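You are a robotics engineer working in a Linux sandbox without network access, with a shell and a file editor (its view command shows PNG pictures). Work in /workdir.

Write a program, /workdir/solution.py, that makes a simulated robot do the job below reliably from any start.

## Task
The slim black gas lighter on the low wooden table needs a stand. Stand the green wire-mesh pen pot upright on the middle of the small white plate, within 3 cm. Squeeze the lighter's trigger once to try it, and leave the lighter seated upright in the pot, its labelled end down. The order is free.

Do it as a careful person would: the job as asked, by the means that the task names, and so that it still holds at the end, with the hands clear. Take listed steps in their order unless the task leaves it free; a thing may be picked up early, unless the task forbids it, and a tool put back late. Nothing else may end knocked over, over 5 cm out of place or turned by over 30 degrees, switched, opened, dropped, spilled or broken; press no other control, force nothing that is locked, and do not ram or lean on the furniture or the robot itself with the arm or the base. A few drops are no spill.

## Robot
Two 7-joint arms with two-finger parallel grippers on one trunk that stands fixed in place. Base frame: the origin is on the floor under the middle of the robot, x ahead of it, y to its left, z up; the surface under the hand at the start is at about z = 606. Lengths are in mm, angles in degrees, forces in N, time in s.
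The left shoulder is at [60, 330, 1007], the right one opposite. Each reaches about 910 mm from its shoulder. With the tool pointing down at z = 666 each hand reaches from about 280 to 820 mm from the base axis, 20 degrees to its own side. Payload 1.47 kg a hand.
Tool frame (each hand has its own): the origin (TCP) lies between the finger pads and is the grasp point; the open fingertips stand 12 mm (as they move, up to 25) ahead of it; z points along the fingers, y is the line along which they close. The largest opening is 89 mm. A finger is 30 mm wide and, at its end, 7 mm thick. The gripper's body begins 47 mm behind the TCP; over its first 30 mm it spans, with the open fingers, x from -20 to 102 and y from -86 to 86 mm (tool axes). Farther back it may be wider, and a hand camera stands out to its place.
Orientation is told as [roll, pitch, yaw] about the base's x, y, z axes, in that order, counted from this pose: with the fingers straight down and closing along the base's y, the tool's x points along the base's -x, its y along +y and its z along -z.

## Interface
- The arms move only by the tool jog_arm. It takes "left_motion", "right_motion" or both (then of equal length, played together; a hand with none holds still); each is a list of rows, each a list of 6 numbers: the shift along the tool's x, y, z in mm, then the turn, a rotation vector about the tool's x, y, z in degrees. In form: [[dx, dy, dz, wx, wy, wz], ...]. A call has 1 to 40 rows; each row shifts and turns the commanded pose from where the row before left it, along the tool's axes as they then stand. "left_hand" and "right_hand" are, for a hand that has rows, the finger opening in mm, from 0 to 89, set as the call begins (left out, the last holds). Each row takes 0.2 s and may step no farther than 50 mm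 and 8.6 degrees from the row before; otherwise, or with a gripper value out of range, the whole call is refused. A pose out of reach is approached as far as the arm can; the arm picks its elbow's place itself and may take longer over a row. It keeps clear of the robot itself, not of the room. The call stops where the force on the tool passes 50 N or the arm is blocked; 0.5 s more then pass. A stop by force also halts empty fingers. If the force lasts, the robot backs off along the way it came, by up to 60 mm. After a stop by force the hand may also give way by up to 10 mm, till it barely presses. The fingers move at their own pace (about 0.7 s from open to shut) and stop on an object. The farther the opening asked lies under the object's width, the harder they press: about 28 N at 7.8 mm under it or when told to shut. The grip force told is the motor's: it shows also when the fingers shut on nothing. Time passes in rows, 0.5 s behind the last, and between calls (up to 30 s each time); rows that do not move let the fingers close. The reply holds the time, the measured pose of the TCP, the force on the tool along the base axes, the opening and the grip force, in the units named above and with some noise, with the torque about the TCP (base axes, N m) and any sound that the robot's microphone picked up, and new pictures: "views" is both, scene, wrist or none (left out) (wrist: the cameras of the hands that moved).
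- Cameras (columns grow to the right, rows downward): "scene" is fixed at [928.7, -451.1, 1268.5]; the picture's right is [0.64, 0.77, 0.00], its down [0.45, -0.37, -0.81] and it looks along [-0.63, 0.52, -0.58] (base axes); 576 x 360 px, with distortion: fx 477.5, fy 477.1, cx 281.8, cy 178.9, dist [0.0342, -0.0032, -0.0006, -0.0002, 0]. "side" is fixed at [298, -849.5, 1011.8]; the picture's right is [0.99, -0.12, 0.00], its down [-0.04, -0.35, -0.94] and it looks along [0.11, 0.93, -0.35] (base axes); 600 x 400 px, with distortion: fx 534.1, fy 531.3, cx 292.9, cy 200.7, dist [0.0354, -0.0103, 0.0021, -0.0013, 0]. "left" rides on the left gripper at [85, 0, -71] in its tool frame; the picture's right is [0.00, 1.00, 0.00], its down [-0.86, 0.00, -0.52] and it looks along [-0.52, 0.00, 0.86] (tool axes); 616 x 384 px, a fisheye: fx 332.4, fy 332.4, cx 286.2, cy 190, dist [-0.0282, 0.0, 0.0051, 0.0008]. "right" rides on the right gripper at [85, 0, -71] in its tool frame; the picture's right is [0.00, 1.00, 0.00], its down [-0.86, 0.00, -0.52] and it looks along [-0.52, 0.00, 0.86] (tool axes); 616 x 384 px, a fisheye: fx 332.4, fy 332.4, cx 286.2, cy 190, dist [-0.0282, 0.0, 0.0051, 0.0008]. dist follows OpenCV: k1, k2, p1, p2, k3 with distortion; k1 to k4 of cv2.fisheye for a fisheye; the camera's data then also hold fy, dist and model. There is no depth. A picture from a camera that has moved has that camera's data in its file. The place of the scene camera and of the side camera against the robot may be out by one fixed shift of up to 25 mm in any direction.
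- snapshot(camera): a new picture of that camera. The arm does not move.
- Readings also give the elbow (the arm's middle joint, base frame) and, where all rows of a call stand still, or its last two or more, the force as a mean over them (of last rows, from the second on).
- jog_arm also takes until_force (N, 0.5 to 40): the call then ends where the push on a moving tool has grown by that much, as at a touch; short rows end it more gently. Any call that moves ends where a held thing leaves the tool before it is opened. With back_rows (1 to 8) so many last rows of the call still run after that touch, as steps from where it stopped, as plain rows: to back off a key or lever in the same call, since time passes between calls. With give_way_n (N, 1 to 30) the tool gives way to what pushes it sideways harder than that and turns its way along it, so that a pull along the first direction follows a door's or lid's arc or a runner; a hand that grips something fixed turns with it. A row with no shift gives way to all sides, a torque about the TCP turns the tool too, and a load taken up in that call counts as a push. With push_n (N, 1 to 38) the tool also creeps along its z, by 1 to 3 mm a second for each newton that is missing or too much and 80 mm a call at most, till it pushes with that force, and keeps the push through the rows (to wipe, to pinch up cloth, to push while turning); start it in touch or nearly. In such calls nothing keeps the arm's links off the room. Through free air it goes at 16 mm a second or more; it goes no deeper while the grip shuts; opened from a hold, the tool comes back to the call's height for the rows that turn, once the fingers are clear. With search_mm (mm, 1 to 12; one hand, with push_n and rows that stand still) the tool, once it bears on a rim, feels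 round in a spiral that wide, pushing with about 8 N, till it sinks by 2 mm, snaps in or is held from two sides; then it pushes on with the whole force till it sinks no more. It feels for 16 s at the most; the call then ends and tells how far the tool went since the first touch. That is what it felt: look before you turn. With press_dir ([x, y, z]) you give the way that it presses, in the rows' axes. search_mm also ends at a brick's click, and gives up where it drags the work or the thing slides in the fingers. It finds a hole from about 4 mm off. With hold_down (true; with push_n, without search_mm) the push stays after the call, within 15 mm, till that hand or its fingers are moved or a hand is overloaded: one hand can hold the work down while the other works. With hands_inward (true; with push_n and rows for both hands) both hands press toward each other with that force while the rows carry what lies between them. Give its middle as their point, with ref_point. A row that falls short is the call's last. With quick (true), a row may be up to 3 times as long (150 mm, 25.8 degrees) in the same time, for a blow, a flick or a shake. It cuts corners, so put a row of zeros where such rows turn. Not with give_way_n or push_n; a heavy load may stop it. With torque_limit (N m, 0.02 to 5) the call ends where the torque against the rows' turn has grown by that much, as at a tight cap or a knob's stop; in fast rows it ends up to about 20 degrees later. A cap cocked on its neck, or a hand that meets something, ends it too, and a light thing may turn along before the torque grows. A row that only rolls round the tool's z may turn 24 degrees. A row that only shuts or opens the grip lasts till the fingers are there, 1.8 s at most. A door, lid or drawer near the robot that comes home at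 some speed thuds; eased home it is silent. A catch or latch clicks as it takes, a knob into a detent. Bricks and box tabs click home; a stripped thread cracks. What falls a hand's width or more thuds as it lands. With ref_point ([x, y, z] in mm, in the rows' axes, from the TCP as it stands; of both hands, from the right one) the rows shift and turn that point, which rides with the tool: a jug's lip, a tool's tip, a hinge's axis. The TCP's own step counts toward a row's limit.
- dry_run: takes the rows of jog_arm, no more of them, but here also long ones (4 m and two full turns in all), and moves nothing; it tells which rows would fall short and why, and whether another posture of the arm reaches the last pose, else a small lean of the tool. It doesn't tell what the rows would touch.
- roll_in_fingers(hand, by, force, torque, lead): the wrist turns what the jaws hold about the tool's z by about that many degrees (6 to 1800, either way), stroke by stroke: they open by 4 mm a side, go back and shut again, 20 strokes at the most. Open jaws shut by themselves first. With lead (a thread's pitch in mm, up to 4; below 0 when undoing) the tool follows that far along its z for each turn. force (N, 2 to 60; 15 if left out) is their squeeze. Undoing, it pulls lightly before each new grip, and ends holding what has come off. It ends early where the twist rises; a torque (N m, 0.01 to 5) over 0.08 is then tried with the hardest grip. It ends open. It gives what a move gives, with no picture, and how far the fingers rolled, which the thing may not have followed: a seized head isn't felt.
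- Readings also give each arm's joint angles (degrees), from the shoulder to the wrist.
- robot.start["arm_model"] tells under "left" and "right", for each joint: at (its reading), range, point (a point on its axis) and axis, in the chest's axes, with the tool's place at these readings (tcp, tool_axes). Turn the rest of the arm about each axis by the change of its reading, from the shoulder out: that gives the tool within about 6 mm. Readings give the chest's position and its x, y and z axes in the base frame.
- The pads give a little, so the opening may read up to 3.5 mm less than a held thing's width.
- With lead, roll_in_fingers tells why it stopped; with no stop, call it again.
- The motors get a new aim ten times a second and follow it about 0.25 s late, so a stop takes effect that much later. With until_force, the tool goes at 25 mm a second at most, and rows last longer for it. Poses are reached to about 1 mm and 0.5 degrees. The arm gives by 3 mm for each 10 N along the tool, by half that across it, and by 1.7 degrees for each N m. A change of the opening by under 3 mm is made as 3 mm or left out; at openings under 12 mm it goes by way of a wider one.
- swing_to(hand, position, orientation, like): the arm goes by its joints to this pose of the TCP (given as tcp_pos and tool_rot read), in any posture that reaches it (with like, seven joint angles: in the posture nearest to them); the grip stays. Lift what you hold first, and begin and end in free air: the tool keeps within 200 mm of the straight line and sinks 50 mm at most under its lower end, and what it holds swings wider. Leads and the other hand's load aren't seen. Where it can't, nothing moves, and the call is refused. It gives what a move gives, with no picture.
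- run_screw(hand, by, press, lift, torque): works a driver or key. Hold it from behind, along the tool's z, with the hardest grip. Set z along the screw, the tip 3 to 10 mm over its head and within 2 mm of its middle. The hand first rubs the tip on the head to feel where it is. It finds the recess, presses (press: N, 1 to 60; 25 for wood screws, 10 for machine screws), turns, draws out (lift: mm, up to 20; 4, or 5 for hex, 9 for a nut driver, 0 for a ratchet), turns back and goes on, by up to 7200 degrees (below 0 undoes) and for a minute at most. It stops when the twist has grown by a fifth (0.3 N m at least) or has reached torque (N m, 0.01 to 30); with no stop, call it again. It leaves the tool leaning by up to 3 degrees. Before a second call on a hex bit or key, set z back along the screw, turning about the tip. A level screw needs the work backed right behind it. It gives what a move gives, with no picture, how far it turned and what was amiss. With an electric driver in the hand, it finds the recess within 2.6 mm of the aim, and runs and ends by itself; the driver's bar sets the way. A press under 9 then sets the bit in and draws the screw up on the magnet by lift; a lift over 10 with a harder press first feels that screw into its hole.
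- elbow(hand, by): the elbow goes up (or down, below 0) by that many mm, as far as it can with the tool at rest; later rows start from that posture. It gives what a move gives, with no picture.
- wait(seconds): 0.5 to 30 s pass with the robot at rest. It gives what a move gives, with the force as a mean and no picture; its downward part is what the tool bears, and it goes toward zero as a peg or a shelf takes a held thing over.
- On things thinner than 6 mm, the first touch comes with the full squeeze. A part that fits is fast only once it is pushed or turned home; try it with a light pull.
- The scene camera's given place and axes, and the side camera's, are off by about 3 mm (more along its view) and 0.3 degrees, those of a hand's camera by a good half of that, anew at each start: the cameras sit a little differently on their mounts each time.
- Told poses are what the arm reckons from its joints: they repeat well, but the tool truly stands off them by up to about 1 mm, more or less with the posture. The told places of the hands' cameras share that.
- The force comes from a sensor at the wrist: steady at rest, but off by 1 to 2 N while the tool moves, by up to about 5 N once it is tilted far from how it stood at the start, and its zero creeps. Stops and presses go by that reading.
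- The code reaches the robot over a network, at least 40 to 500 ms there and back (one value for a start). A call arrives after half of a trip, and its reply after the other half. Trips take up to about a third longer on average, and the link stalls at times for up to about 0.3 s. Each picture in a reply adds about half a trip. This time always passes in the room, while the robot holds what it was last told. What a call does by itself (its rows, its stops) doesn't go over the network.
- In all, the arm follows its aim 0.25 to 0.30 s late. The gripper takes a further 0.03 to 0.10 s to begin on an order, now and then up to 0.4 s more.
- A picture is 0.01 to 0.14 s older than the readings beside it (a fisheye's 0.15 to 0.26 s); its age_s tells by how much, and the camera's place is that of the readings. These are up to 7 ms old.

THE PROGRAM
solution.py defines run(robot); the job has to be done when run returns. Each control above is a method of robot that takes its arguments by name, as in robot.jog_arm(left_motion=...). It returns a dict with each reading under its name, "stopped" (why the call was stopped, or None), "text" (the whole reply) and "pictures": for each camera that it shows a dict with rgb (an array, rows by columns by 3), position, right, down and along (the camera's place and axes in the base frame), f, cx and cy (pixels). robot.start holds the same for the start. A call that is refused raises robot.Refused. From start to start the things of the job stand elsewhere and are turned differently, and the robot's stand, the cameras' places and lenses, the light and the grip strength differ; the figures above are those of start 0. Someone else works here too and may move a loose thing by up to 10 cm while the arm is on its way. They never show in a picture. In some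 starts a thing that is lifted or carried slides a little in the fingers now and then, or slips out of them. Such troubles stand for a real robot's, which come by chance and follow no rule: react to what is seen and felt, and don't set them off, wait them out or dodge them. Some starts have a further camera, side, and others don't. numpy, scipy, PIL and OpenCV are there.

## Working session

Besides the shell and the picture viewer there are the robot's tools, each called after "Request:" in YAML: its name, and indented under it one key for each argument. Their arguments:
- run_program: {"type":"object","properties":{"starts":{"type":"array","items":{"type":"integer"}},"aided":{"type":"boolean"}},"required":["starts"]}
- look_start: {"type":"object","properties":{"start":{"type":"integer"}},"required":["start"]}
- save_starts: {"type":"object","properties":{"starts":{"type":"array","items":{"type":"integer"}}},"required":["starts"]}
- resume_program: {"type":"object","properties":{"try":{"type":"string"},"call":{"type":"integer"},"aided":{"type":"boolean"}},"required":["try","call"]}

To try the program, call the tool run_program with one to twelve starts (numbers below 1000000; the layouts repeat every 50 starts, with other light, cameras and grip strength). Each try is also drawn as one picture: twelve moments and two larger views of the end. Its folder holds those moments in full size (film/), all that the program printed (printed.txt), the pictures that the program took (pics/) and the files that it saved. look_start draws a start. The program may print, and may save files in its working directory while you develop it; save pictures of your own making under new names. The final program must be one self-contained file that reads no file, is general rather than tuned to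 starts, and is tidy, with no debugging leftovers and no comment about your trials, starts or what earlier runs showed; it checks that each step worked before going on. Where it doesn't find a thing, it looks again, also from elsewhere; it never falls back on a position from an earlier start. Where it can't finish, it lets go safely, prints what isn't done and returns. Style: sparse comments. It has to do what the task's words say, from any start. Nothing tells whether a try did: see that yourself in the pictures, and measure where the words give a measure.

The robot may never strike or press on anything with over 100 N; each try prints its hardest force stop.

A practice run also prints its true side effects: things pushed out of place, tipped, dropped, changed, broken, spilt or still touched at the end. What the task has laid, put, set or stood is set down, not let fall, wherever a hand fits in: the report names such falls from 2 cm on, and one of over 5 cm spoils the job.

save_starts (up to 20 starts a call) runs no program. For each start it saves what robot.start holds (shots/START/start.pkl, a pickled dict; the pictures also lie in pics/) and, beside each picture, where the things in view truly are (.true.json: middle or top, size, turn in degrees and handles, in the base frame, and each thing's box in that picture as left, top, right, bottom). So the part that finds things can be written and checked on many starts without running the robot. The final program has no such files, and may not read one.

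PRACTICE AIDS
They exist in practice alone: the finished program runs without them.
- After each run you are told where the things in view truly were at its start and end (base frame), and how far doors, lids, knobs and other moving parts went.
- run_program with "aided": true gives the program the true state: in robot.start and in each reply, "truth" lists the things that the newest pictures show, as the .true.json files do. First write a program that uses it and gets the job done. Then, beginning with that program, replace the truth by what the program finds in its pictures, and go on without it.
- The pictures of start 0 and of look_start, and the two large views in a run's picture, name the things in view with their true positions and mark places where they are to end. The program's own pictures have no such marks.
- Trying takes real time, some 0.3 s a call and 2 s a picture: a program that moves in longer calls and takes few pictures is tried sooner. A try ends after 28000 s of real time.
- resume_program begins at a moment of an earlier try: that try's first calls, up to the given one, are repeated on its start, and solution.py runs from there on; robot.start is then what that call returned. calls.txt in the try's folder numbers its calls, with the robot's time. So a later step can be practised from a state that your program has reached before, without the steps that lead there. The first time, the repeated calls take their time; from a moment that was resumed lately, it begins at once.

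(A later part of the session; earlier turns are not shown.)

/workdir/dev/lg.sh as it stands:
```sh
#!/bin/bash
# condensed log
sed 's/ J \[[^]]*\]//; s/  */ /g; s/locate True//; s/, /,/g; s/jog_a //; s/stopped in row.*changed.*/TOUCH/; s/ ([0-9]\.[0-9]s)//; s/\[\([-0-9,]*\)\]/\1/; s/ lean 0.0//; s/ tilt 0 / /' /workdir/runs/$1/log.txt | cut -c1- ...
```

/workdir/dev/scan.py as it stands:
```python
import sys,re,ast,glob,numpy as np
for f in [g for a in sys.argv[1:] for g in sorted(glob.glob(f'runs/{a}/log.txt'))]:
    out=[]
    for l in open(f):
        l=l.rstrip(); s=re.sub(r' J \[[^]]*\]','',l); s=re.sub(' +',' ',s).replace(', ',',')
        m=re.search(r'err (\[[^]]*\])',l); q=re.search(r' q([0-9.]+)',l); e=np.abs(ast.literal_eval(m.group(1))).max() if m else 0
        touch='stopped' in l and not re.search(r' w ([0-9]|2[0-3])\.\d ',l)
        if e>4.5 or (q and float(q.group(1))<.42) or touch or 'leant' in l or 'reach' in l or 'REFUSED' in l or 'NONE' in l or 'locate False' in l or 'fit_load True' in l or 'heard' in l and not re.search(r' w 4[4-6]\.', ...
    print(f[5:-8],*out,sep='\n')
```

Request:
run_program:
  starts: [162,203,218,227,200,211,207,229]
  aided: true

```text
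start 162: the program ran to its end; ended at 146 s after 78 calls; force stops 0; side effects: none; picture: runs/023_start162/film.png
truly, at the start (base frame, mm): pen pot middle [473.0, -232.0, 655.0], turned 128.0 degrees; small plate middle [449.0, 31.0, 616.0], turned -156.0 degrees; gas lighter middle [684.0, -33.0, 714.0], turned 150.0 degrees; gas lighter trigger middle [697.0, -11.0, 731.0], slid to -0.0 (shut 0.0, open 2.0); pen pot top [473.0, -232.0, 610.0], turned 128.0 degrees; water pitcher lid middle [450.0, -500.0, 832.0], turned to -0.0 degrees (shut 0.0, open 100.0); paper rice sack middle [818.0, 225.0, 815.0], turned -12.0 degrees; water pitcher middle [477.0, -500.0, 719.0], turned 0.0 degrees; kettle lid middle [850.0, 15.0, 797.0], turned 0.0 degrees; microwave cord middle [591.0, -750.0, 782.0]; brown rice bag middle [715.0, 438.0, 719.0], turned 0.0 degrees; steel kettle middle [869.0, 10.0, 723.0], turned 165.0 degrees; rice storage bin middle [808.0, 438.0, 798.0], turned 0.0 degrees; rice cooker stop key middle [704.0, -179.0, 768.0], slid to -0.0 (shut 0.0, open 2.0); rice bin lid middle [808.0, 438.0, 999.0], turned 0.0 degrees; large measuring beaker middle [672.0, 440.0, 1108.0], turned 0.0 degrees
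truly, at the end (base frame, mm): pen pot middle [449.0, 31.0, 664.0], turned 125.0 degrees; small plate middle [449.0, 31.0, 616.0], turned -156.0 degrees; gas lighter middle [448.0, 30.0, 726.0], turned 179.0 degrees; gas lighter trigger middle [448.0, 56.0, 743.0], slid to -0.0 (shut 0.0, open 2.0); pen pot top [449.0, 31.0, 619.0], turned 125.0 degrees; water pitcher lid middle [450.0, -500.0, 832.0], turned to -0.0 degrees (shut 0.0, open 100.0); large measuring beaker middle [672.0, 440.0, 1108.0], turned 0.0 degrees; rice cooker menu key middle [663.0, -240.0, 756.0], slid to -0.0 (shut 0.0, open 2.0); water pitcher middle [477.0, -500.0, 719.0], turned 0.0 degrees; rice cooker cook key middle [704.0, -301.0, 768.0], slid to -0.0 (shut 0.0, open 2.0); rice cooker stop key middle [704.0, -179.0, 768.0], slid to -0.0 (shut 0.0, open 2.0); brown rice bag middle [715.0, 438.0, 719.0], turned 0.0 degrees; rice bin lid middle [808.0, 438.0, 999.0], turned 0.0 degrees; rice cooker lid release button middle [784.0, -240.0, 790.0], slid to -0.0 (shut 0.0, open 2.0)
truly, parts that move: gas lighter trigger slides from 0 (shut) to 2 (open) mm: -0 at the start, -0 to 1.8 on the way, -0 at the end; water pitcher lid turns from 0 (shut) to 100 (open) degrees: -0 at the start, -0 to -0 on the way, -0 at the end; rice cooker stop key slides from 0 (shut) to 2 (open) mm: -0 at the start, -0 to -0 on the way, -0 at the end; rice cooker menu key slides from 0 (shut) to 2 (open) mm: -0 at the start, -0 to -0 on the way, -0 at the end; rice cooker cook key slides from 0 (shut) to 2 (open) mm: -0 at the start, -0 to -0 on the way, -0 at the end; rice cooker lid release button slides from 0 (shut) to 2 (open) mm: -0 at the start, -0 to -0 on the way, -0 at the end; rice cooker lid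 turns from 0 (shut) to 85 (open) degrees: 1.1 at the start, 1.1 to 1.1 on the way, 1.1 at the end
The job is done.
cpu 16 s, 79 calls

start 203: the program ran to its end; ended at 224 s after 110 calls; force stops 0; side effects: none; picture: runs/023_start203/film.png
truly, at the start (base frame, mm): pen pot middle [509.0, -170.0, 655.0], turned 12.0 degrees; small plate middle [346.0, -210.0, 616.0], turned 139.0 degrees; gas lighter middle [664.0, 277.0, 714.0], turned -1.0 degrees; gas lighter trigger middle [663.0, 252.0, 731.0], slid to -0.0 (shut 0.0, open 2.0); pen pot top [509.0, -170.0, 610.0], turned 12.0 degrees; paper rice sack middle [818.0, 225.0, 815.0], turned -12.0 degrees; rice cooker menu key middle [663.0, -240.0, 756.0], slid to -0.0 (shut 0.0, open 2.0); rice cooker stop key middle [704.0, -179.0, 768.0], slid to -0.0 (shut 0.0, open 2.0); brown rice bag middle [715.0, 438.0, 719.0], turned 0.0 degrees; large measuring beaker middle [672.0, 440.0, 1108.0], turned 0.0 degrees; rice bin lid middle [808.0, 438.0, 999.0], turned 0.0 degrees; rice storage bin middle [808.0, 438.0, 798.0], turned 0.0 degrees; rice cooker cook key middle [704.0, -301.0, 768.0], slid to -0.0 (shut 0.0, open 2.0); rice cooker lid release button middle [784.0, -240.0, 790.0], slid to -0.0 (shut 0.0, open 2.0); water pitcher lid middle [450.0, -500.0, 832.0], turned to -0.0 degrees (shut 0.0, open 100.0); kettle lid middle [850.0, 15.0, 797.0], turned 0.0 degrees
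truly, at the end (base frame, mm): pen pot middle [347.0, -210.0, 664.0], turned -79.0 degrees; small plate middle [347.0, -210.0, 616.0], turned 138.0 degrees; gas lighter middle [345.0, -210.0, 726.0], turned 61.0 degrees; gas lighter trigger middle [367.0, -222.0, 743.0], slid to -0.0 (shut 0.0, open 2.0); pen pot top [346.0, -210.0, 619.0], turned -79.0 degrees; water pitcher lid middle [450.0, -500.0, 832.0], turned to -0.0 degrees (shut 0.0, open 100.0); large measuring beaker middle [672.0, 440.0, 1108.0], turned 0.0 degrees; water pitcher middle [477.0, -500.0, 719.0], turned 0.0 degrees; sticky note middle [277.0, 532.0, 1213.0], turned 0.0 degrees; rice cooker menu key middle [663.0, -240.0, 756.0], slid to -0.0 (shut 0.0, open 2.0); brown rice bag middle [715.0, 438.0, 719.0], turned 0.0 degrees; rice bin lid middle [808.0, 438.0, 999.0], turned 0.0 degrees; rice cooker cook key middle [704.0, -301.0, 768.0], slid to -0.0 (shut 0.0, open 2.0); clipboard middle [220.0, 533.0, 1338.0], turned 0.0 degrees
truly, parts that move: gas lighter trigger slides from 0 (shut) to 2 (open) mm: -0 at the start, -0 to 1.8 on the way, -0 at the end; rice cooker menu key slides from 0 (shut) to 2 (open) mm: -0 at the start, -0 to -0 on the way, -0 at the end; rice cooker stop key slides from 0 (shut) to 2 (open) mm: -0 at the start, -0 to -0 on the way, -0 at the end; rice cooker cook key slides from 0 (shut) to 2 (open) mm: -0 at the start, -0 to -0 on the way, -0 at the end; rice cooker lid release button slides from 0 (shut) to 2 (open) mm: -0 at the start, -0 to -0 on the way, -0 at the end; water pitcher lid turns from 0 (shut) to 100 (open) degrees: -0 at the start, -0 to -0 on the way, -0 at the end; rice cooker lid turns from 0 (shut) to 85 (open) degrees: 1.1 at the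 start, 1.1 to 1.1 on the way, 1.1 at the end
Looking again: the lighter has slid in the fingers.
The job is done.
cpu 25 s, 111 calls

start 218: the program ran to its end; ended at 213 s after 97 calls; force stops 0; side effects: none; picture: runs/023_start218/film.png
truly, at the start (base frame, mm): pen pot middle [472.0, -115.0, 655.0], turned 126.0 degrees; small plate middle [446.0, 77.0, 616.0], turned 118.0 degrees; gas lighter middle [733.0, 155.0, 714.0], turned -155.0 degrees; gas lighter trigger middle [722.0, 178.0, 731.0], slid to -0.0 (shut 0.0, open 2.0); pen pot top [472.0, -115.0, 610.0], turned 126.0 degrees; rice cooker menu key middle [713.0, -190.0, 756.0], slid to -0.0 (shut 0.0, open 2.0); water pitcher lid middle [500.0, -450.0, 832.0], turned to -0.0 degrees (shut 0.0, open 100.0); rice cooker cook key middle [754.0, -251.0, 768.0], slid to -0.0 (shut 0.0, open 2.0); rice cooker stop key middle [754.0, -129.0, 768.0], slid to -0.0 (shut 0.0, open 2.0); water pitcher middle [527.0, -450.0, 719.0], turned 0.0 degrees; brown rice bag middle [765.0, 488.0, 719.0], turned 0.0 degrees; rice cooker lid release button middle [834.0, -190.0, 790.0], slid to -0.0 (shut 0.0, open 2.0); paper rice sack middle [868.0, 275.0, 815.0], turned -12.0 degrees; rice storage bin middle [858.0, 488.0, 798.0], turned 0.0 degrees; rice bin lid middle [858.0, 488.0, 999.0], turned 0.0 degrees; rice cooker middle [865.0, -190.0, 693.0], turned -90.0 degrees
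truly, at the end (base frame, mm): pen pot middle [446.0, 77.0, 664.0], turned 123.0 degrees; small plate middle [446.0, 77.0, 616.0], turned 118.0 degrees; gas lighter middle [446.0, 70.0, 726.0], turned 180.0 degrees; gas lighter trigger middle [446.0, 96.0, 744.0], slid to -0.0 (shut 0.0, open 2.0); pen pot top [446.0, 78.0, 619.0], turned 123.0 degrees; water pitcher lid middle [500.0, -450.0, 832.0], turned to -0.0 degrees (shut 0.0, open 100.0); water pitcher middle [527.0, -450.0, 719.0], turned 0.0 degrees; large measuring beaker middle [722.0, 490.0, 1108.0], turned 0.0 degrees
truly, parts that move: gas lighter trigger slides from 0 (shut) to 2 (open) mm: -0 at the start, -0 to 1.8 on the way, -0 at the end; rice cooker menu key slides from 0 (shut) to 2 (open) mm: -0 at the start, -0 to -0 on the way, -0 at the end; water pitcher lid turns from 0 (shut) to 100 (open) degrees: -0 at the start, -0 to -0 on the way, -0 at the end; rice cooker cook key slides from 0 (shut) to 2 (open) mm: -0 at the start, -0 to -0 on the way, -0 at the end; rice cooker stop key slides from 0 (shut) to 2 (open) mm: -0 at the start, -0 to -0 on the way, -0 at the end; rice cooker lid release button slides from 0 (shut) to 2 (open) mm: -0 at the start, -0 to -0 on the way, -0 at the end; rice cooker lid turns from 0 (shut) to 85 (open) degrees: 1.1 at the start, 1.1 to 1.1 on the way, 1.1 at the end
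Looking again: the pot is not where it was.
The job is done.
cpu 27 s, 98 calls

start 227: the program ran to its end; ended at 313 s after 141 calls; force stops 0; side effects: none; picture: runs/023_start227/film.png
truly, at the start (base frame, mm): pen pot middle [472.0, -162.0, 655.0], turned 31.0 degrees; small plate middle [581.0, 81.0, 616.0], turned 44.0 degrees; gas lighter middle [680.0, 282.0, 714.0], turned 0.0 degrees; gas lighter trigger middle [680.0, 257.0, 731.0], slid to -0.0 (shut 0.0, open 2.0); pen pot top [472.0, -162.0, 610.0], turned 31.0 degrees; rice cooker menu key middle [663.0, -240.0, 756.0], slid to -0.0 (shut 0.0, open 2.0); rice cooker stop key middle [704.0, -179.0, 768.0], slid to -0.0 (shut 0.0, open 2.0); rice cooker cook key middle [704.0, -301.0, 768.0], slid to -0.0 (shut 0.0, open 2.0); rice cooker lid release button middle [784.0, -240.0, 790.0], slid to -0.0 (shut 0.0, open 2.0); large measuring beaker middle [672.0, 440.0, 1108.0], turned 0.0 degrees; water pitcher lid middle [450.0, -500.0, 832.0], turned to -0.0 degrees (shut 0.0, open 100.0); brown rice bag middle [715.0, 438.0, 719.0], turned 0.0 degrees; rice cooker middle [815.0, -240.0, 693.0], turned -90.0 degrees; rice bin lid middle [808.0, 438.0, 999.0], turned 0.0 degrees; water pitcher middle [477.0, -500.0, 719.0], turned 0.0 degrees; rice cooker lid middle [863.0, -240.0, 766.0], turned to 1.1 degrees (shut 0.0, open 85.0)
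truly, at the end (base frame, mm): pen pot middle [580.0, 80.0, 664.0], turned 30.0 degrees; small plate middle [580.0, 80.0, 616.0], turned 43.0 degrees; gas lighter middle [579.0, 82.0, 726.0], turned 30.0 degrees; gas lighter trigger middle [592.0, 59.0, 744.0], slid to -0.0 (shut 0.0, open 2.0); pen pot top [580.0, 80.0, 619.0], turned 30.0 degrees; water pitcher lid middle [450.0, -500.0, 832.0], turned to -0.0 degrees (shut 0.0, open 100.0); large measuring beaker middle [672.0, 440.0, 1108.0], turned 0.0 degrees; water pitcher middle [477.0, -500.0, 719.0], turned 0.0 degrees; rice cooker menu key middle [663.0, -240.0, 756.0], slid to -0.0 (shut 0.0, open 2.0); brown rice bag middle [715.0, 438.0, 719.0], turned 0.0 degrees; rice bin lid middle [808.0, 438.0, 999.0], turned 0.0 degrees; rice cooker cook key middle [704.0, -301.0, 768.0], slid to -0.0 (shut 0.0, open 2.0)
truly, parts that move: gas lighter trigger slides from 0 (shut) to 2 (open) mm: -0 at the start, -0 to 1.8 on the way, -0 at the end; rice cooker menu key slides from 0 (shut) to 2 (open) mm: -0 at the start, -0 to -0 on the way, -0 at the end; rice cooker stop key slides from 0 (shut) to 2 (open) mm: -0 at the start, -0 to -0 on the way, -0 at the end; rice cooker cook key slides from 0 (shut) to 2 (open) mm: -0 at the start, -0 to -0 on the way, -0 at the end; rice cooker lid release button slides from 0 (shut) to 2 (open) mm: -0 at the start, -0 to -0 on the way, -0 at the end; water pitcher lid turns from 0 (shut) to 100 (open) degrees: -0 at the start, -0 to -0 on the way, -0 at the end; rice cooker lid turns from 0 (shut) to 85 (open) degrees: 1.1 at the start, 1.1 to 1.1 on the way, 1.1 at the end
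Looking again: the lighter has slid in the fingers.
Letting go here: the lighter has slipped out of the fingers.
Looking again: the lighter is not where it was.
The job is done.
cpu 37 s, 142 calls

start 200: the program ran to its end; ended at 183 s after 86 calls; force stops 0; side effects: none; picture: runs/023_start200/film.png
truly, at the start (base frame, mm): pen pot middle [318.0, -282.0, 655.0], turned -13.0 degrees; small plate middle [459.0, 26.0, 616.0], turned 55.0 degrees; gas lighter middle [638.0, 227.0, 714.0], turned -44.0 degrees; gas lighter trigger middle [620.0, 208.0, 731.0], slid to -0.0 (shut 0.0, open 2.0); pen pot top [318.0, -282.0, 610.0], turned -13.0 degrees; rice cooker menu key middle [663.0, -240.0, 756.0], slid to -0.0 (shut 0.0, open 2.0); rice cooker stop key middle [704.0, -179.0, 768.0], slid to -0.0 (shut 0.0, open 2.0); rice cooker cook key middle [704.0, -301.0, 768.0], slid to -0.0 (shut 0.0, open 2.0); rice cooker lid release button middle [784.0, -240.0, 790.0], slid to -0.0 (shut 0.0, open 2.0); water pitcher lid middle [450.0, -500.0, 832.0], turned to -0.0 degrees (shut 0.0, open 100.0); large measuring beaker middle [672.0, 440.0, 1108.0], turned 0.0 degrees; rice cooker middle [815.0, -240.0, 693.0], turned -90.0 degrees; rice cooker lid middle [863.0, -240.0, 766.0], turned to 1.1 degrees (shut 0.0, open 85.0); water pitcher middle [477.0, -500.0, 719.0], turned 0.0 degrees; brown rice bag middle [715.0, 438.0, 719.0], turned 0.0 degrees; paper rice sack middle [818.0, 225.0, 815.0], turned -12.0 degrees
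truly, at the end (base frame, mm): pen pot middle [459.0, 26.0, 664.0], turned -19.0 degrees; small plate middle [459.0, 26.0, 616.0], turned 55.0 degrees; gas lighter middle [461.0, 31.0, 726.0], turned -31.0 degrees; gas lighter trigger middle [448.0, 9.0, 744.0], slid to -0.0 (shut 0.0, open 2.0); pen pot top [459.0, 25.0, 619.0], turned -19.0 degrees; water pitcher lid middle [450.0, -500.0, 832.0], turned to -0.0 degrees (shut 0.0, open 100.0); large measuring beaker middle [672.0, 440.0, 1108.0], turned 0.0 degrees; water pitcher middle [477.0, -500.0, 719.0], turned 0.0 degrees; rice cooker menu key middle [663.0, -240.0, 756.0], slid to -0.0 (shut 0.0, open 2.0); brown rice bag middle [715.0, 438.0, 719.0], turned 0.0 degrees; rice bin lid middle [808.0, 438.0, 999.0], turned 0.0 degrees; rice cooker cook key middle [704.0, -301.0, 768.0], slid to -0.0 (shut 0.0, open 2.0); rice cooker stop key middle [704.0, -179.0, 768.0], slid to -0.0 (shut 0.0, open 2.0)
truly, parts that move: gas lighter trigger slides from 0 (shut) to 2 (open) mm: -0 at the start, -0 to 1.8 on the way, -0 at the end; rice cooker menu key slides from 0 (shut) to 2 (open) mm: -0 at the start, -0 to -0 on the way, -0 at the end; rice cooker stop key slides from 0 (shut) to 2 (open) mm: -0 at the start, -0 to -0 on the way, -0 at the end; rice cooker cook key slides from 0 (shut) to 2 (open) mm: -0 at the start, -0 to -0 on the way, -0 at the end; rice cooker lid release button slides from 0 (shut) to 2 (open) mm: -0 at the start, -0 to -0 on the way, -0 at the end; water pitcher lid turns from 0 (shut) to 100 (open) degrees: -0 at the start, -0 to -0 on the way, -0 at the end; rice cooker lid turns from 0 (shut) to 85 (open) degrees: 1.1 at the start, 1.1 to 1.1 on the way, 1.1 at the end
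Looking again: the pot is not where it was.
The job is done.
cpu 17 s, 87 calls

start 211: the program ran to its end; ended at 177 s after 93 calls; force stops 0; side effects: none; picture: runs/023_start211/film.png
truly, at the start (base frame, mm): pen pot middle [447.0, -157.0, 655.0], turned 172.0 degrees; small plate middle [568.0, 115.0, 616.0], turned -84.0 degrees; gas lighter middle [493.0, 262.0, 714.0], turned -6.0 degrees; gas lighter trigger middle [491.0, 237.0, 731.0], slid to -0.0 (shut 0.0, open 2.0); pen pot top [447.0, -157.0, 610.0], turned 172.0 degrees; rice cooker menu key middle [663.0, -240.0, 756.0], slid to -0.0 (shut 0.0, open 2.0); rice cooker stop key middle [704.0, -179.0, 768.0], slid to -0.0 (shut 0.0, open 2.0); large measuring beaker middle [672.0, 440.0, 1108.0], turned 0.0 degrees; rice cooker cook key middle [704.0, -301.0, 768.0], slid to -0.0 (shut 0.0, open 2.0); rice cooker lid release button middle [784.0, -240.0, 790.0], slid to -0.0 (shut 0.0, open 2.0); brown rice bag middle [715.0, 438.0, 719.0], turned 0.0 degrees; rice bin lid middle [808.0, 438.0, 999.0], turned 0.0 degrees; water pitcher lid middle [450.0, -500.0, 832.0], turned to -0.0 degrees (shut 0.0, open 100.0); paper rice sack middle [818.0, 225.0, 815.0], turned -12.0 degrees; rice cooker middle [815.0, -240.0, 693.0], turned -90.0 degrees; kettle lid middle [850.0, 15.0, 797.0], turned 0.0 degrees
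truly, at the end (base frame, mm): pen pot middle [568.0, 115.0, 664.0], turned 134.0 degrees; small plate middle [568.0, 115.0, 616.0], turned -85.0 degrees; gas lighter middle [570.0, 115.0, 726.0], turned -1.0 degrees; gas lighter trigger middle [570.0, 89.0, 744.0], slid to -0.0 (shut 0.0, open 2.0); pen pot top [569.0, 115.0, 619.0], turned 134.0 degrees; water pitcher lid middle [450.0, -500.0, 832.0], turned to -0.0 degrees (shut 0.0, open 100.0); large measuring beaker middle [672.0, 440.0, 1108.0], turned 0.0 degrees; water pitcher middle [477.0, -500.0, 719.0], turned 0.0 degrees; rice cooker menu key middle [663.0, -240.0, 756.0], slid to -0.0 (shut 0.0, open 2.0); brown rice bag middle [715.0, 438.0, 719.0], turned 0.0 degrees; rice bin lid middle [808.0, 438.0, 999.0], turned 0.0 degrees
truly, parts that move: gas lighter trigger slides from 0 (shut) to 2 (open) mm: -0 at the start, -0 to 1.8 on the way, -0 at the end; rice cooker menu key slides from 0 (shut) to 2 (open) mm: -0 at the start, -0 to -0 on the way, -0 at the end; rice cooker stop key slides from 0 (shut) to 2 (open) mm: -0 at the start, -0 to -0 on the way, -0 at the end; rice cooker cook key slides from 0 (shut) to 2 (open) mm: -0 at the start, -0 to -0 on the way, -0 at the end; rice cooker lid release button slides from 0 (shut) to 2 (open) mm: -0 at the start, -0 to -0 on the way, -0 at the end; water pitcher lid turns from 0 (shut) to 100 (open) degrees: -0 at the start, -0 to -0 on the way, -0 at the end; rice cooker lid turns from 0 (shut) to 85 (open) degrees: 1.1 at the start, 1.1 to 1.1 on the way, 1.1 at the end
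Looking again: the pot has slipped out of the fingers.
The job is done.
cpu 19 s, 94 calls

start 207: the program ran to its end; ended at 156 s after 78 calls; force stops 0; side effects: none; picture: runs/023_start207/film.png
truly, at the start (base frame, mm): pen pot middle [361.0, -26.0, 655.0], turned 17.0 degrees; small plate middle [586.0, 81.0, 616.0], turned 30.0 degrees; gas lighter middle [656.0, 292.0, 714.0], turned 95.0 degrees; gas lighter trigger middle [681.0, 294.0, 731.0], slid to -0.0 (shut 0.0, open 2.0); pen pot top [361.0, -26.0, 610.0], turned 17.0 degrees; rice cooker menu key middle [713.0, -190.0, 756.0], slid to -0.0 (shut 0.0, open 2.0); rice cooker stop key middle [754.0, -129.0, 768.0], slid to -0.0 (shut 0.0, open 2.0); rice cooker cook key middle [754.0, -251.0, 768.0], slid to -0.0 (shut 0.0, open 2.0); rice cooker lid release button middle [834.0, -190.0, 790.0], slid to -0.0 (shut 0.0, open 2.0); water pitcher lid middle [500.0, -450.0, 832.0], turned to -0.0 degrees (shut 0.0, open 100.0); rice cooker middle [865.0, -190.0, 693.0], turned -90.0 degrees; rice cooker lid middle [913.0, -190.0, 766.0], turned to 1.1 degrees (shut 0.0, open 85.0); water pitcher middle [527.0, -450.0, 719.0], turned 0.0 degrees; kettle lid middle [900.0, 65.0, 797.0], turned 0.0 degrees; steel kettle middle [919.0, 60.0, 723.0], turned 165.0 degrees
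truly, at the end (base frame, mm): pen pot middle [586.0, 81.0, 664.0], turned 17.0 degrees; small plate middle [586.0, 82.0, 616.0], turned 31.0 degrees; gas lighter middle [588.0, 83.0, 726.0], turned 121.0 degrees; gas lighter trigger middle [611.0, 97.0, 743.0], slid to -0.0 (shut 0.0, open 2.0); pen pot top [586.0, 81.0, 619.0], turned 17.0 degrees; water pitcher lid middle [500.0, -450.0, 832.0], turned to -0.0 degrees (shut 0.0, open 100.0); water pitcher middle [527.0, -450.0, 719.0], turned 0.0 degrees; large measuring beaker middle [722.0, 490.0, 1108.0], turned 0.0 degrees; rice cooker menu key middle [713.0, -190.0, 756.0], slid to -0.0 (shut 0.0, open 2.0)
truly, parts that move: gas lighter trigger slides from 0 (shut) to 2 (open) mm: -0 at the start, -0 to 1.8 on the way, -0 at the end; rice cooker menu key slides from 0 (shut) to 2 (open) mm: -0 at the start, -0 to -0 on the way, -0 at the end; rice cooker stop key slides from 0 (shut) to 2 (open) mm: -0 at the start, -0 to -0 on the way, -0 at the end; rice cooker cook key slides from 0 (shut) to 2 (open) mm: -0 at the start, -0 to -0 on the way, -0 at the end; rice cooker lid release button slides from 0 (shut) to 2 (open) mm: -0 at the start, -0 to -0 on the way, -0 at the end; water pitcher lid turns from 0 (shut) to 100 (open) degrees: -0 at the start, -0 to -0 on the way, -0 at the end; rice cooker lid turns from 0 (shut) to 85 (open) degrees: 1.1 at the start, 1.1 to 1.1 on the way, 1.1 at the end
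The job is done.
cpu 17 s, 79 calls

start 229: the program ran to its end; ended at 311 s after 140 calls; force stops 0; side effects: none; picture: runs/023_start229/film.png
truly, at the start (base frame, mm): pen pot middle [362.0, -323.0, 655.0], turned 117.0 degrees; small plate middle [347.0, 197.0, 616.0], turned 65.0 degrees; gas lighter middle [531.0, 100.0, 714.0], turned 73.0 degrees; gas lighter trigger middle [555.0, 92.0, 731.0], slid to -0.0 (shut 0.0, open 2.0); pen pot top [362.0, -323.0, 610.0], turned 117.0 degrees; rice cooker menu key middle [663.0, -240.0, 756.0], slid to -0.0 (shut 0.0, open 2.0); rice cooker cook key middle [704.0, -301.0, 768.0], slid to -0.0 (shut 0.0, open 2.0); rice cooker stop key middle [704.0, -179.0, 768.0], slid to -0.0 (shut 0.0, open 2.0); rice cooker lid release button middle [784.0, -240.0, 790.0], slid to -0.0 (shut 0.0, open 2.0); water pitcher lid middle [450.0, -500.0, 832.0], turned to -0.0 degrees (shut 0.0, open 100.0); paper rice sack middle [818.0, 225.0, 815.0], turned -12.0 degrees; rice cooker middle [815.0, -240.0, 693.0], turned -90.0 degrees; kettle lid middle [850.0, 15.0, 797.0], turned 0.0 degrees; water pitcher middle [477.0, -500.0, 719.0], turned 0.0 degrees; rice cooker lid middle [863.0, -240.0, 766.0], turned to 1.1 degrees (shut 0.0, open 85.0); steel kettle middle [869.0, 10.0, 723.0], turned 165.0 degrees
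truly, at the end (base frame, mm): pen pot middle [347.0, 196.0, 664.0], turned 120.0 degrees; small plate middle [347.0, 196.0, 616.0], turned 65.0 degrees; gas lighter middle [341.0, 193.0, 726.0], turned 89.0 degrees; gas lighter trigger middle [367.0, 193.0, 744.0], slid to -0.0 (shut 0.0, open 2.0); pen pot top [347.0, 197.0, 619.0], turned 120.0 degrees; water pitcher lid middle [450.0, -500.0, 832.0], turned to -0.0 degrees (shut 0.0, open 100.0); large measuring beaker middle [672.0, 440.0, 1108.0], turned 0.0 degrees; water pitcher middle [477.0, -500.0, 719.0], turned 0.0 degrees; rice cooker menu key middle [663.0, -240.0, 756.0], slid to -0.0 (shut 0.0, open 2.0); brown rice bag middle [715.0, 438.0, 719.0], turned 0.0 degrees; rice bin lid middle [808.0, 438.0, 999.0], turned 0.0 degrees; rice cooker cook key middle [704.0, -301.0, 768.0], slid to -0.0 (shut 0.0, open 2.0)
truly, parts that move: gas lighter trigger slides from 0 (shut) to 2 (open) mm: -0 at the start, -0 to 1.8 on the way, -0 at the end; rice cooker menu key slides from 0 (shut) to 2 (open) mm: -0 at the start, -0 to -0 on the way, -0 at the end; rice cooker cook key slides from 0 (shut) to 2 (open) mm: -0 at the start, -0 to -0 on the way, -0 at the end; rice cooker stop key slides from 0 (shut) to 2 (open) mm: -0 at the start, -0 to -0 on the way, -0 at the end; rice cooker lid release button slides from 0 (shut) to 2 (open) mm: -0 at the start, -0 to -0 on the way, -0 at the end; water pitcher lid turns from 0 (shut) to 100 (open) degrees: -0 at the start, -0 to -0 on the way, -0 at the end; rice cooker lid turns from 0 (shut) to 85 (open) degrees: 1.1 at the start, 1.1 to 1.1 on the way, 1.1 at the end
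Looking again: the pot has slipped out of the fingers.
Looking again: the lighter has slid in the fingers.
The job is done.
cpu 32 s, 141 calls
```

```bash
cd /workdir; python dev/scan.py '023_*' | cut -c1-135
```

```text
023_start162
 fit_load False2 lighter at [563,-3,728] lean 0.3 | err [0.1,-2.7,-5.7] tilt 1 dyaw 1 best q0.70 n19 slid [5.2 0.4] (0.5s)
 fit_load False2 lighter at [447,28,851] lean 0.4 | err [-0.6,-4.3,-5.6] tilt 0 dyaw 1 best q0.79 n19 slid [5. 0.3] (0.5s)
023_start200
Looking again: the pot is not where it was.
023_start203
 fit_load True2 lighter at [409,-95,713] lean 9.6 | err [1.2,1.5,-1.7] tilt 8 dyaw 2 best q0.67 n19 slid [23. 9.5] (0.5s)
 fit_load True3 lighter at [409,-96,714] lean 9.1 | err [1.3,1.3,-0.8] tilt 8 dyaw 1 best q0.72 n19 slid [22.1 9.5] (0.8s)
 locate True plate at [346,-211,616] lean 0.0 | err [-0.6,-1.3,0.0] tilt 0 q0.38 h34 n1 (0.0s)
Looking again: the lighter has slid in the fingers.
 fit_load True2 lighter at [349,-213,865] lean 14.9 | err [5.5,-0.8,9.7] tilt 1 dyaw 0 best q0.46 n19 slid [29.4 15. ] (0.5s)
 locate False plate at [346,-209,616] lean 0.0 | err [-0.6,1.4,0.1] tilt 0 best q0.35 n7 (0.1s)
023_start207
 locate True lighter at [650,288,713] lean 0.0 | err [-5.6,-3.8,-0.6] tilt 0 dyaw 1 q0.85 h189 n13 (0.4s)
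 locate True lighter at [650,290,713] lean 0.0 | err [-6.1,-2.3,-0.6] tilt 0 dyaw -2 q0.85 h182 n8 (0.2s)
 locate True lighter at [650,291,713] lean 0.0 | err [-5.7,-1.5,-0.6] tilt 0 dyaw 0 q0.92 h169 n8 (0.2s)
 locate True lighter at [650,290,713] lean 0.0 | err [-5.9,-1.9,-0.6] tilt 0 dyaw -0 q0.91 h355 n8 (0.5s)
 fit_load False2 lighter at [616,192,732] lean 0.5 | err [-5.5,-3.7,-1.1] tilt 0 dyaw -0 best q0.89 n19 slid [1.1 0.6] (0.5s)
 fit_load False2 lighter at [580,79,856] lean 0.6 | err [-5.7,-3.3,-1.4] tilt 1 dyaw 0 best q0.88 n19 slid [0.8 0.5] (0.6s)
023_start211
Looking again: the pot has slipped out of the fingers.
 locate True plate at [563,116,616] lean 0.0 | err [-4.6,0.7,0.1] tilt 0 q0.87 h178 n1 (0.0s)
 locate True lighter at [488,261,714] lean 0.0 | err [-4.6,-0.6,-0.5] tilt 0 dyaw 1 q0.81 h168 n8 (0.2s)
 locate True lighter at [565,115,726] lean 0.4 | err [-5.4,-1.0,0.3] tilt 0 dyaw 1 q0.71 h106 n8 (0.2s)
 locate True lighter at [564,114,725] lean 1.1 | err [-6.0,-2.4,-1.2] tilt 0 dyaw 3 q0.74 h128 n8 (0.3s)
 locate True lighter at [565,114,725] lean 0.7 | err [-5.1,-2.0,-0.9] tilt 0 dyaw 1 q0.75 h230 n8 (0.5s)
 locate True lighter at [565,115,726] lean 0.6 | err [-4.6,0.3,-0.3] tilt 0 dyaw 2 q0.70 h124 n8 (0.2s)
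023_start218
 locate False none best q0.15 n95 (6.2s)
Looking again: the pot is not where it was.
 locate True lighter at [727,155,714] lean 0.0 | err [-6.2,-0.3,-0.5] tilt 0 dyaw -6 q0.86 h253 n8 (0.2s)
 locate True lighter at [727,154,714] lean 0.0 | err [-5.8,-0.7,-0.5] tilt 0 dyaw -6 q0.86 h253 n8 (0.2s)
 fit_load True2 lighter at [437,76,862] lean 10.0 | err [-3.4,3.1,10.0] tilt 0 dyaw -1 best q0.76 n19 slid [15.5 9.8] (0.5s)
 fit_load False2 lighter at [442,79,860] lean 0.5 | err [-1.6,3.6,4.6] tilt 0 dyaw 1 best q0.73 n19 slid [2.2 1.3] (0.5s)
 locate True plate at [441,76,616] lean 0.0 | err [-4.6,-0.5,0.2] tilt 0 q0.83 h164 n1 (0.0s)
 locate True lighter at [441,70,724] lean 2.2 | err [-5.2,-0.2,-1.6] tilt 1 dyaw 0 q0.76 h126 n8 (0.3s)
023_start227
 fit_load True2 lighter at [639,195,715] lean 9.0 | err [-7.9,-12.1,-1.4] tilt 11 dyaw -0 best q0.72 n19 slid [22.9 8.8] (0.5s)
 fit_load True3 lighter at [639,196,716] lean 10.8 | err [-7.6,-11.2,0.3] tilt 11 dyaw 0 best q0.71 n19 slid [22.3 10.6] (0.8s)
Looking again: the lighter has slid in the fingers.
Letting go here: the lighter has slipped out of the fingers.
 locate True lighter at [539,273,621] lean 93.4 | err [0.3,5.2,-1.0] tilt 91 dyaw 177 q0.49 h163 n96 (3.8s)
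 locate True lighter at [536,262,621] lean 93.6 | err [-2.8,-5.6,-1.0] tilt 91 dyaw -1 q0.39 h117 n25 (0.8s)
Looking again: the lighter is not where it was.
 fit_load True2 lighter at [376,32,710] lean 4.5 | err [9.4,18.6,-19.2] tilt 1 dyaw -1 best q0.69 n19 slid [30.8 4.4] (0.6s)
 fit_load False3 lighter at [368,17,717] lean 0.3 | err [0.6,3.8,-11.7] tilt 1 dyaw -0 best q0.56 n19 slid [16.9 0.4] (0.8s)
 #92 t220 jog_a l [379,26,711] w 34.8 F [0.3,0.8,0.4] stopped in row 19 (left hand): the force on the tool changed by as much as was as
 #93 t221 jog_a l [379,26,711] w 34.8 F [0.4,0.7,0.3] stopped in row 3 (left hand): the force on the tool changed by as much as was ask
 fit_load False2 lighter at [467,42,739] lean 0.2 | err [0.2,0.4,5.3] tilt 0 dyaw -1 best q0.58 n19 slid [6.1 1. ] (0.5s)
 fit_load False2 lighter at [582,81,859] lean 0.9 | err [0.1,1.4,4.6] tilt 1 dyaw 1 best q0.64 n19 slid [1.3 1. ] (0.5s)
023_start229
Looking again: the pot has slipped out of the fingers.
 locate False pot at [360,-325,655] lean 0.0 | err [-35.8,-270.9,0.1] tilt 0 best q0.00 n1 (0.2s)
 fit_load True2 lighter at [469,138,713] lean 4.5 | err [2.3,1.1,-1.7] tilt 5 dyaw 0 best q0.76 n19 slid [23.4 4.8] (0.6s)
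 fit_load True3 lighter at [469,138,711] lean 5.0 | err [1.6,0.6,-3.5] tilt 5 dyaw 0 best q0.83 n19 slid [24.5 5.4] (0.8s)
Looking again: the lighter has slid in the fingers.
 fit_load False2 lighter at [346,194,861] lean 0.6 | err [1.8,0.6,5.3] tilt 0 dyaw 0 best q0.54 n19 slid [5.4 0.6] (0.5s)
 locate True lighter at [342,185,724] lean 2.6 | err [0.4,-8.1,-1.6] tilt 1 dyaw -2 q0.80 h90 n8 (0.2s)
 locate True lighter at [342,184,724] lean 2.6 | err [0.3,-8.5,-1.5] tilt 1 dyaw -1 q0.79 h87 n8 (0.3s)
```

```bash
cd /workdir; dev/lg.sh 023_start227 140 | awk '/plan_pick lighter/{f=1} f' | grep -v -E "^ +(plate|pot) at" | head -62 | cut -c1-135
```

```text
 plan_pick lighter->pot left cost 25.0 tilt 60
 #39 t88 swing l 662,235,920 w 88.8 F [0.2,-0.4,0.1]
 #40 t90 l 662,235,920 w 52.0 F [0.2,-0.6,-0.1]
 #41 t95 l 662,235,830 w 52.0 F [0.1,-0.2,0.0]
  lighter at 678,278,713 | err [-2.1,-3.6,-0.5] dyaw 6 q0.63 h102 n8
  lighter at 680,282,714 lean 0.1 | err [-0.3,-0.1,-0.4] dyaw 7 q0.74 h308 n8
 #44 t98 l 664,232,831 w 52.0 F [0.3,-0.6,-0.3]
  lighter at 679,279,713 | err [-0.9,-2.6,-0.5] dyaw 4 q0.63 h110 n8
  lighter at 680,282,714 lean 0.1 | err [0.4,0.3,-0.4] dyaw 4 q0.76 h322 n8
 #47 t103 l 681,282,800 w 52.0 F [0.4,-0.6,-0.2]
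 #48 t105 l 681,282,800 w 21.6 F [0.1,-0.6,-0.1]
 #49 t107 l 635,189,822 w 22.0 F [0.7,-0.1,2.7]
 fit_load True2 lighter at 639,195,715 lean 9.0 | err [-7.9,-12.1,-1.4] tilt 11 dyaw -0 best q0.72 n19 slid [22.9 8.8]
 #52 t110 swing r 510,-160,965 w 88.8 F [-0.7,-0.4,0.5]
 #54 t113 swing r 329,-340,965 w 88.8 F [0.0,0.0,0.5]
 fit_load True3 lighter at 639,196,716 lean 10.8 | err [-7.6,-11.2,0.3] tilt 11 dyaw 0 best q0.71 n19 slid [22.3 10.6]
Looking again: the lighter has slid in the fingers.
 #55 t115 l 552,218,837 w 0.0 F [-0.1,-0.7,0.0] stopped in row 6 (left hand): the held thing left the tool; the commanded pose is now t
Letting go here: the lighter has slipped out of the fingers.
 #56 t117 l 552,218,837 w 52.0 F [0.3,-0.5,-0.1]
 #57 t119 l 539,169,870 w 52.0 F [0.1,-0.3,0.0]
 #58 t121 l 540,170,920 w 52.0 F [0.0,-0.3,0.1]
 #59 t122 l 540,170,920 w 88.8 F [0.2,-0.2,-0.2]
 #60 t127 swing l 400,340,965 w 88.8 F [0.1,-0.2,0.1]
  lighter at 539,273,621 lean 93.4 | err [0.3,5.2,-1.0] tilt 91 dyaw 177 q0.49 h163 n96
 plan_pick lighter->None left cost 5.6 tilt 33
 #63 t138 swing l 520,279,920 w 88.8 F [-0.1,0.6,0.6]
 #64 t140 l 520,279,920 w 56.0 F [0.3,0.2,0.7]
 #65 t150 l 521,280,686 w 56.0 F [0.2,0.4,0.6]
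 #66 t151 l 521,280,686 w 56.0 F [0.1,0.4,0.6]
  lighter at 536,262,621 lean 93.6 | err [-2.8,-5.6,-1.0] tilt 91 dyaw -1 q0.39 h117 n25
Looking again: the lighter is not where it was.
 #69 t155 l 489,292,736 w 56.0 F [-0.1,0.6,0.6]
 #70 t157 l 491,292,920 w 56.0 F [0.1,0.6,0.5]
 #71 t159 l 491,292,920 w 88.8 F [0.3,0.4,0.4]
 #72 t164 swing l 400,340,965 w 88.8 F [0.0,0.2,0.0]
  lighter at 540,268,622 lean 91.0 | err [1.1,0.4,0.0] tilt 91 dyaw 180 q0.56 h184 n25
 plan_pick lighter->None left cost 8.2 tilt 46
 #75 t174 swing l 506,278,920 w 88.8 F [0.3,0.6,0.6]
 #76 t176 l 506,278,920 w 56.0 F [0.2,0.5,0.7]
 #77 t186 l 505,279,683 w 56.0 F [0.2,0.5,0.7]
 #78 t187 l 506,279,677 w 56.0 F [-0.1,0.3,0.5]
  lighter at 537,267,622 lean 92.4 | err [-1.9,-0.9,-0.4] tilt 91 dyaw 179 q0.46 h128 n25
  lighter at 539,268,622 lean 91.7 | err [-0.4,-0.1,0.1] tilt 91 dyaw 179 q0.52 h309 n25
 #81 t194 l 546,263,636 w 56.0 F [0.1,0.6,0.7]
 #82 t196 l 546,263,636 w 34.8 F [0.2,0.4,0.5]
 #83 t204 l 470,102,725 w 34.8 F [0.5,0.4,-1.3]
 #84 t206 l 378,26,726 w 34.8 F [0.5,1.0,-1.5]
 fit_load True2 lighter at 376,32,710 lean 4.5 | err [9.4,18.6,-19.2] tilt 1 dyaw -1 best q0.69 n19 slid [30.8 4.4]
 #87 t209 swing r 510,-159,965 w 88.8 F [0.3,-0.3,0.5]
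 #89 t211 swing r 330,-340,965 w 88.8 F [0.4,0.0,0.4]
 fit_load False3 lighter at 368,17,717 lean 0.3 | err [0.6,3.8,-11.7] tilt 1 dyaw -0 best q0.56 n19 slid [16.9 0.4]
 #90 t214 l 378,26,742 w 34.8 F [0.8,0.6,-0.9]
 #91 t215 l 379,26,734 w 34.8 F [0.5,0.6,-1.3]
 #92 t220 l 379,26,711 w 34.8 F [0.3,0.8,0.4] TOUCH
 #93 t221 l 379,26,711 w 34.8 F [0.4,0.7,0.3] TOUCH
 #94 t223 l 379,26,711 w 56.0 F [0.5,0.8,-0.1]
 #95 t225 l 400,63,753 w 56.0 F [0.5,0.6,-0.1]
 #96 t227 l 401,62,920 w 56.0 F [0.6,0.9,0.0]
 #97 t229 l 401,62,920 w 88.8 F [0.5,0.8,0.0]
 #98 t231 swing l 400,341,965 w 88.8 F [0.3,0.2,0.0]
  lighter at 382,10,714 | err [-1.2,-0.0,-0.5] dyaw -0 q0.91 h272 n8
```

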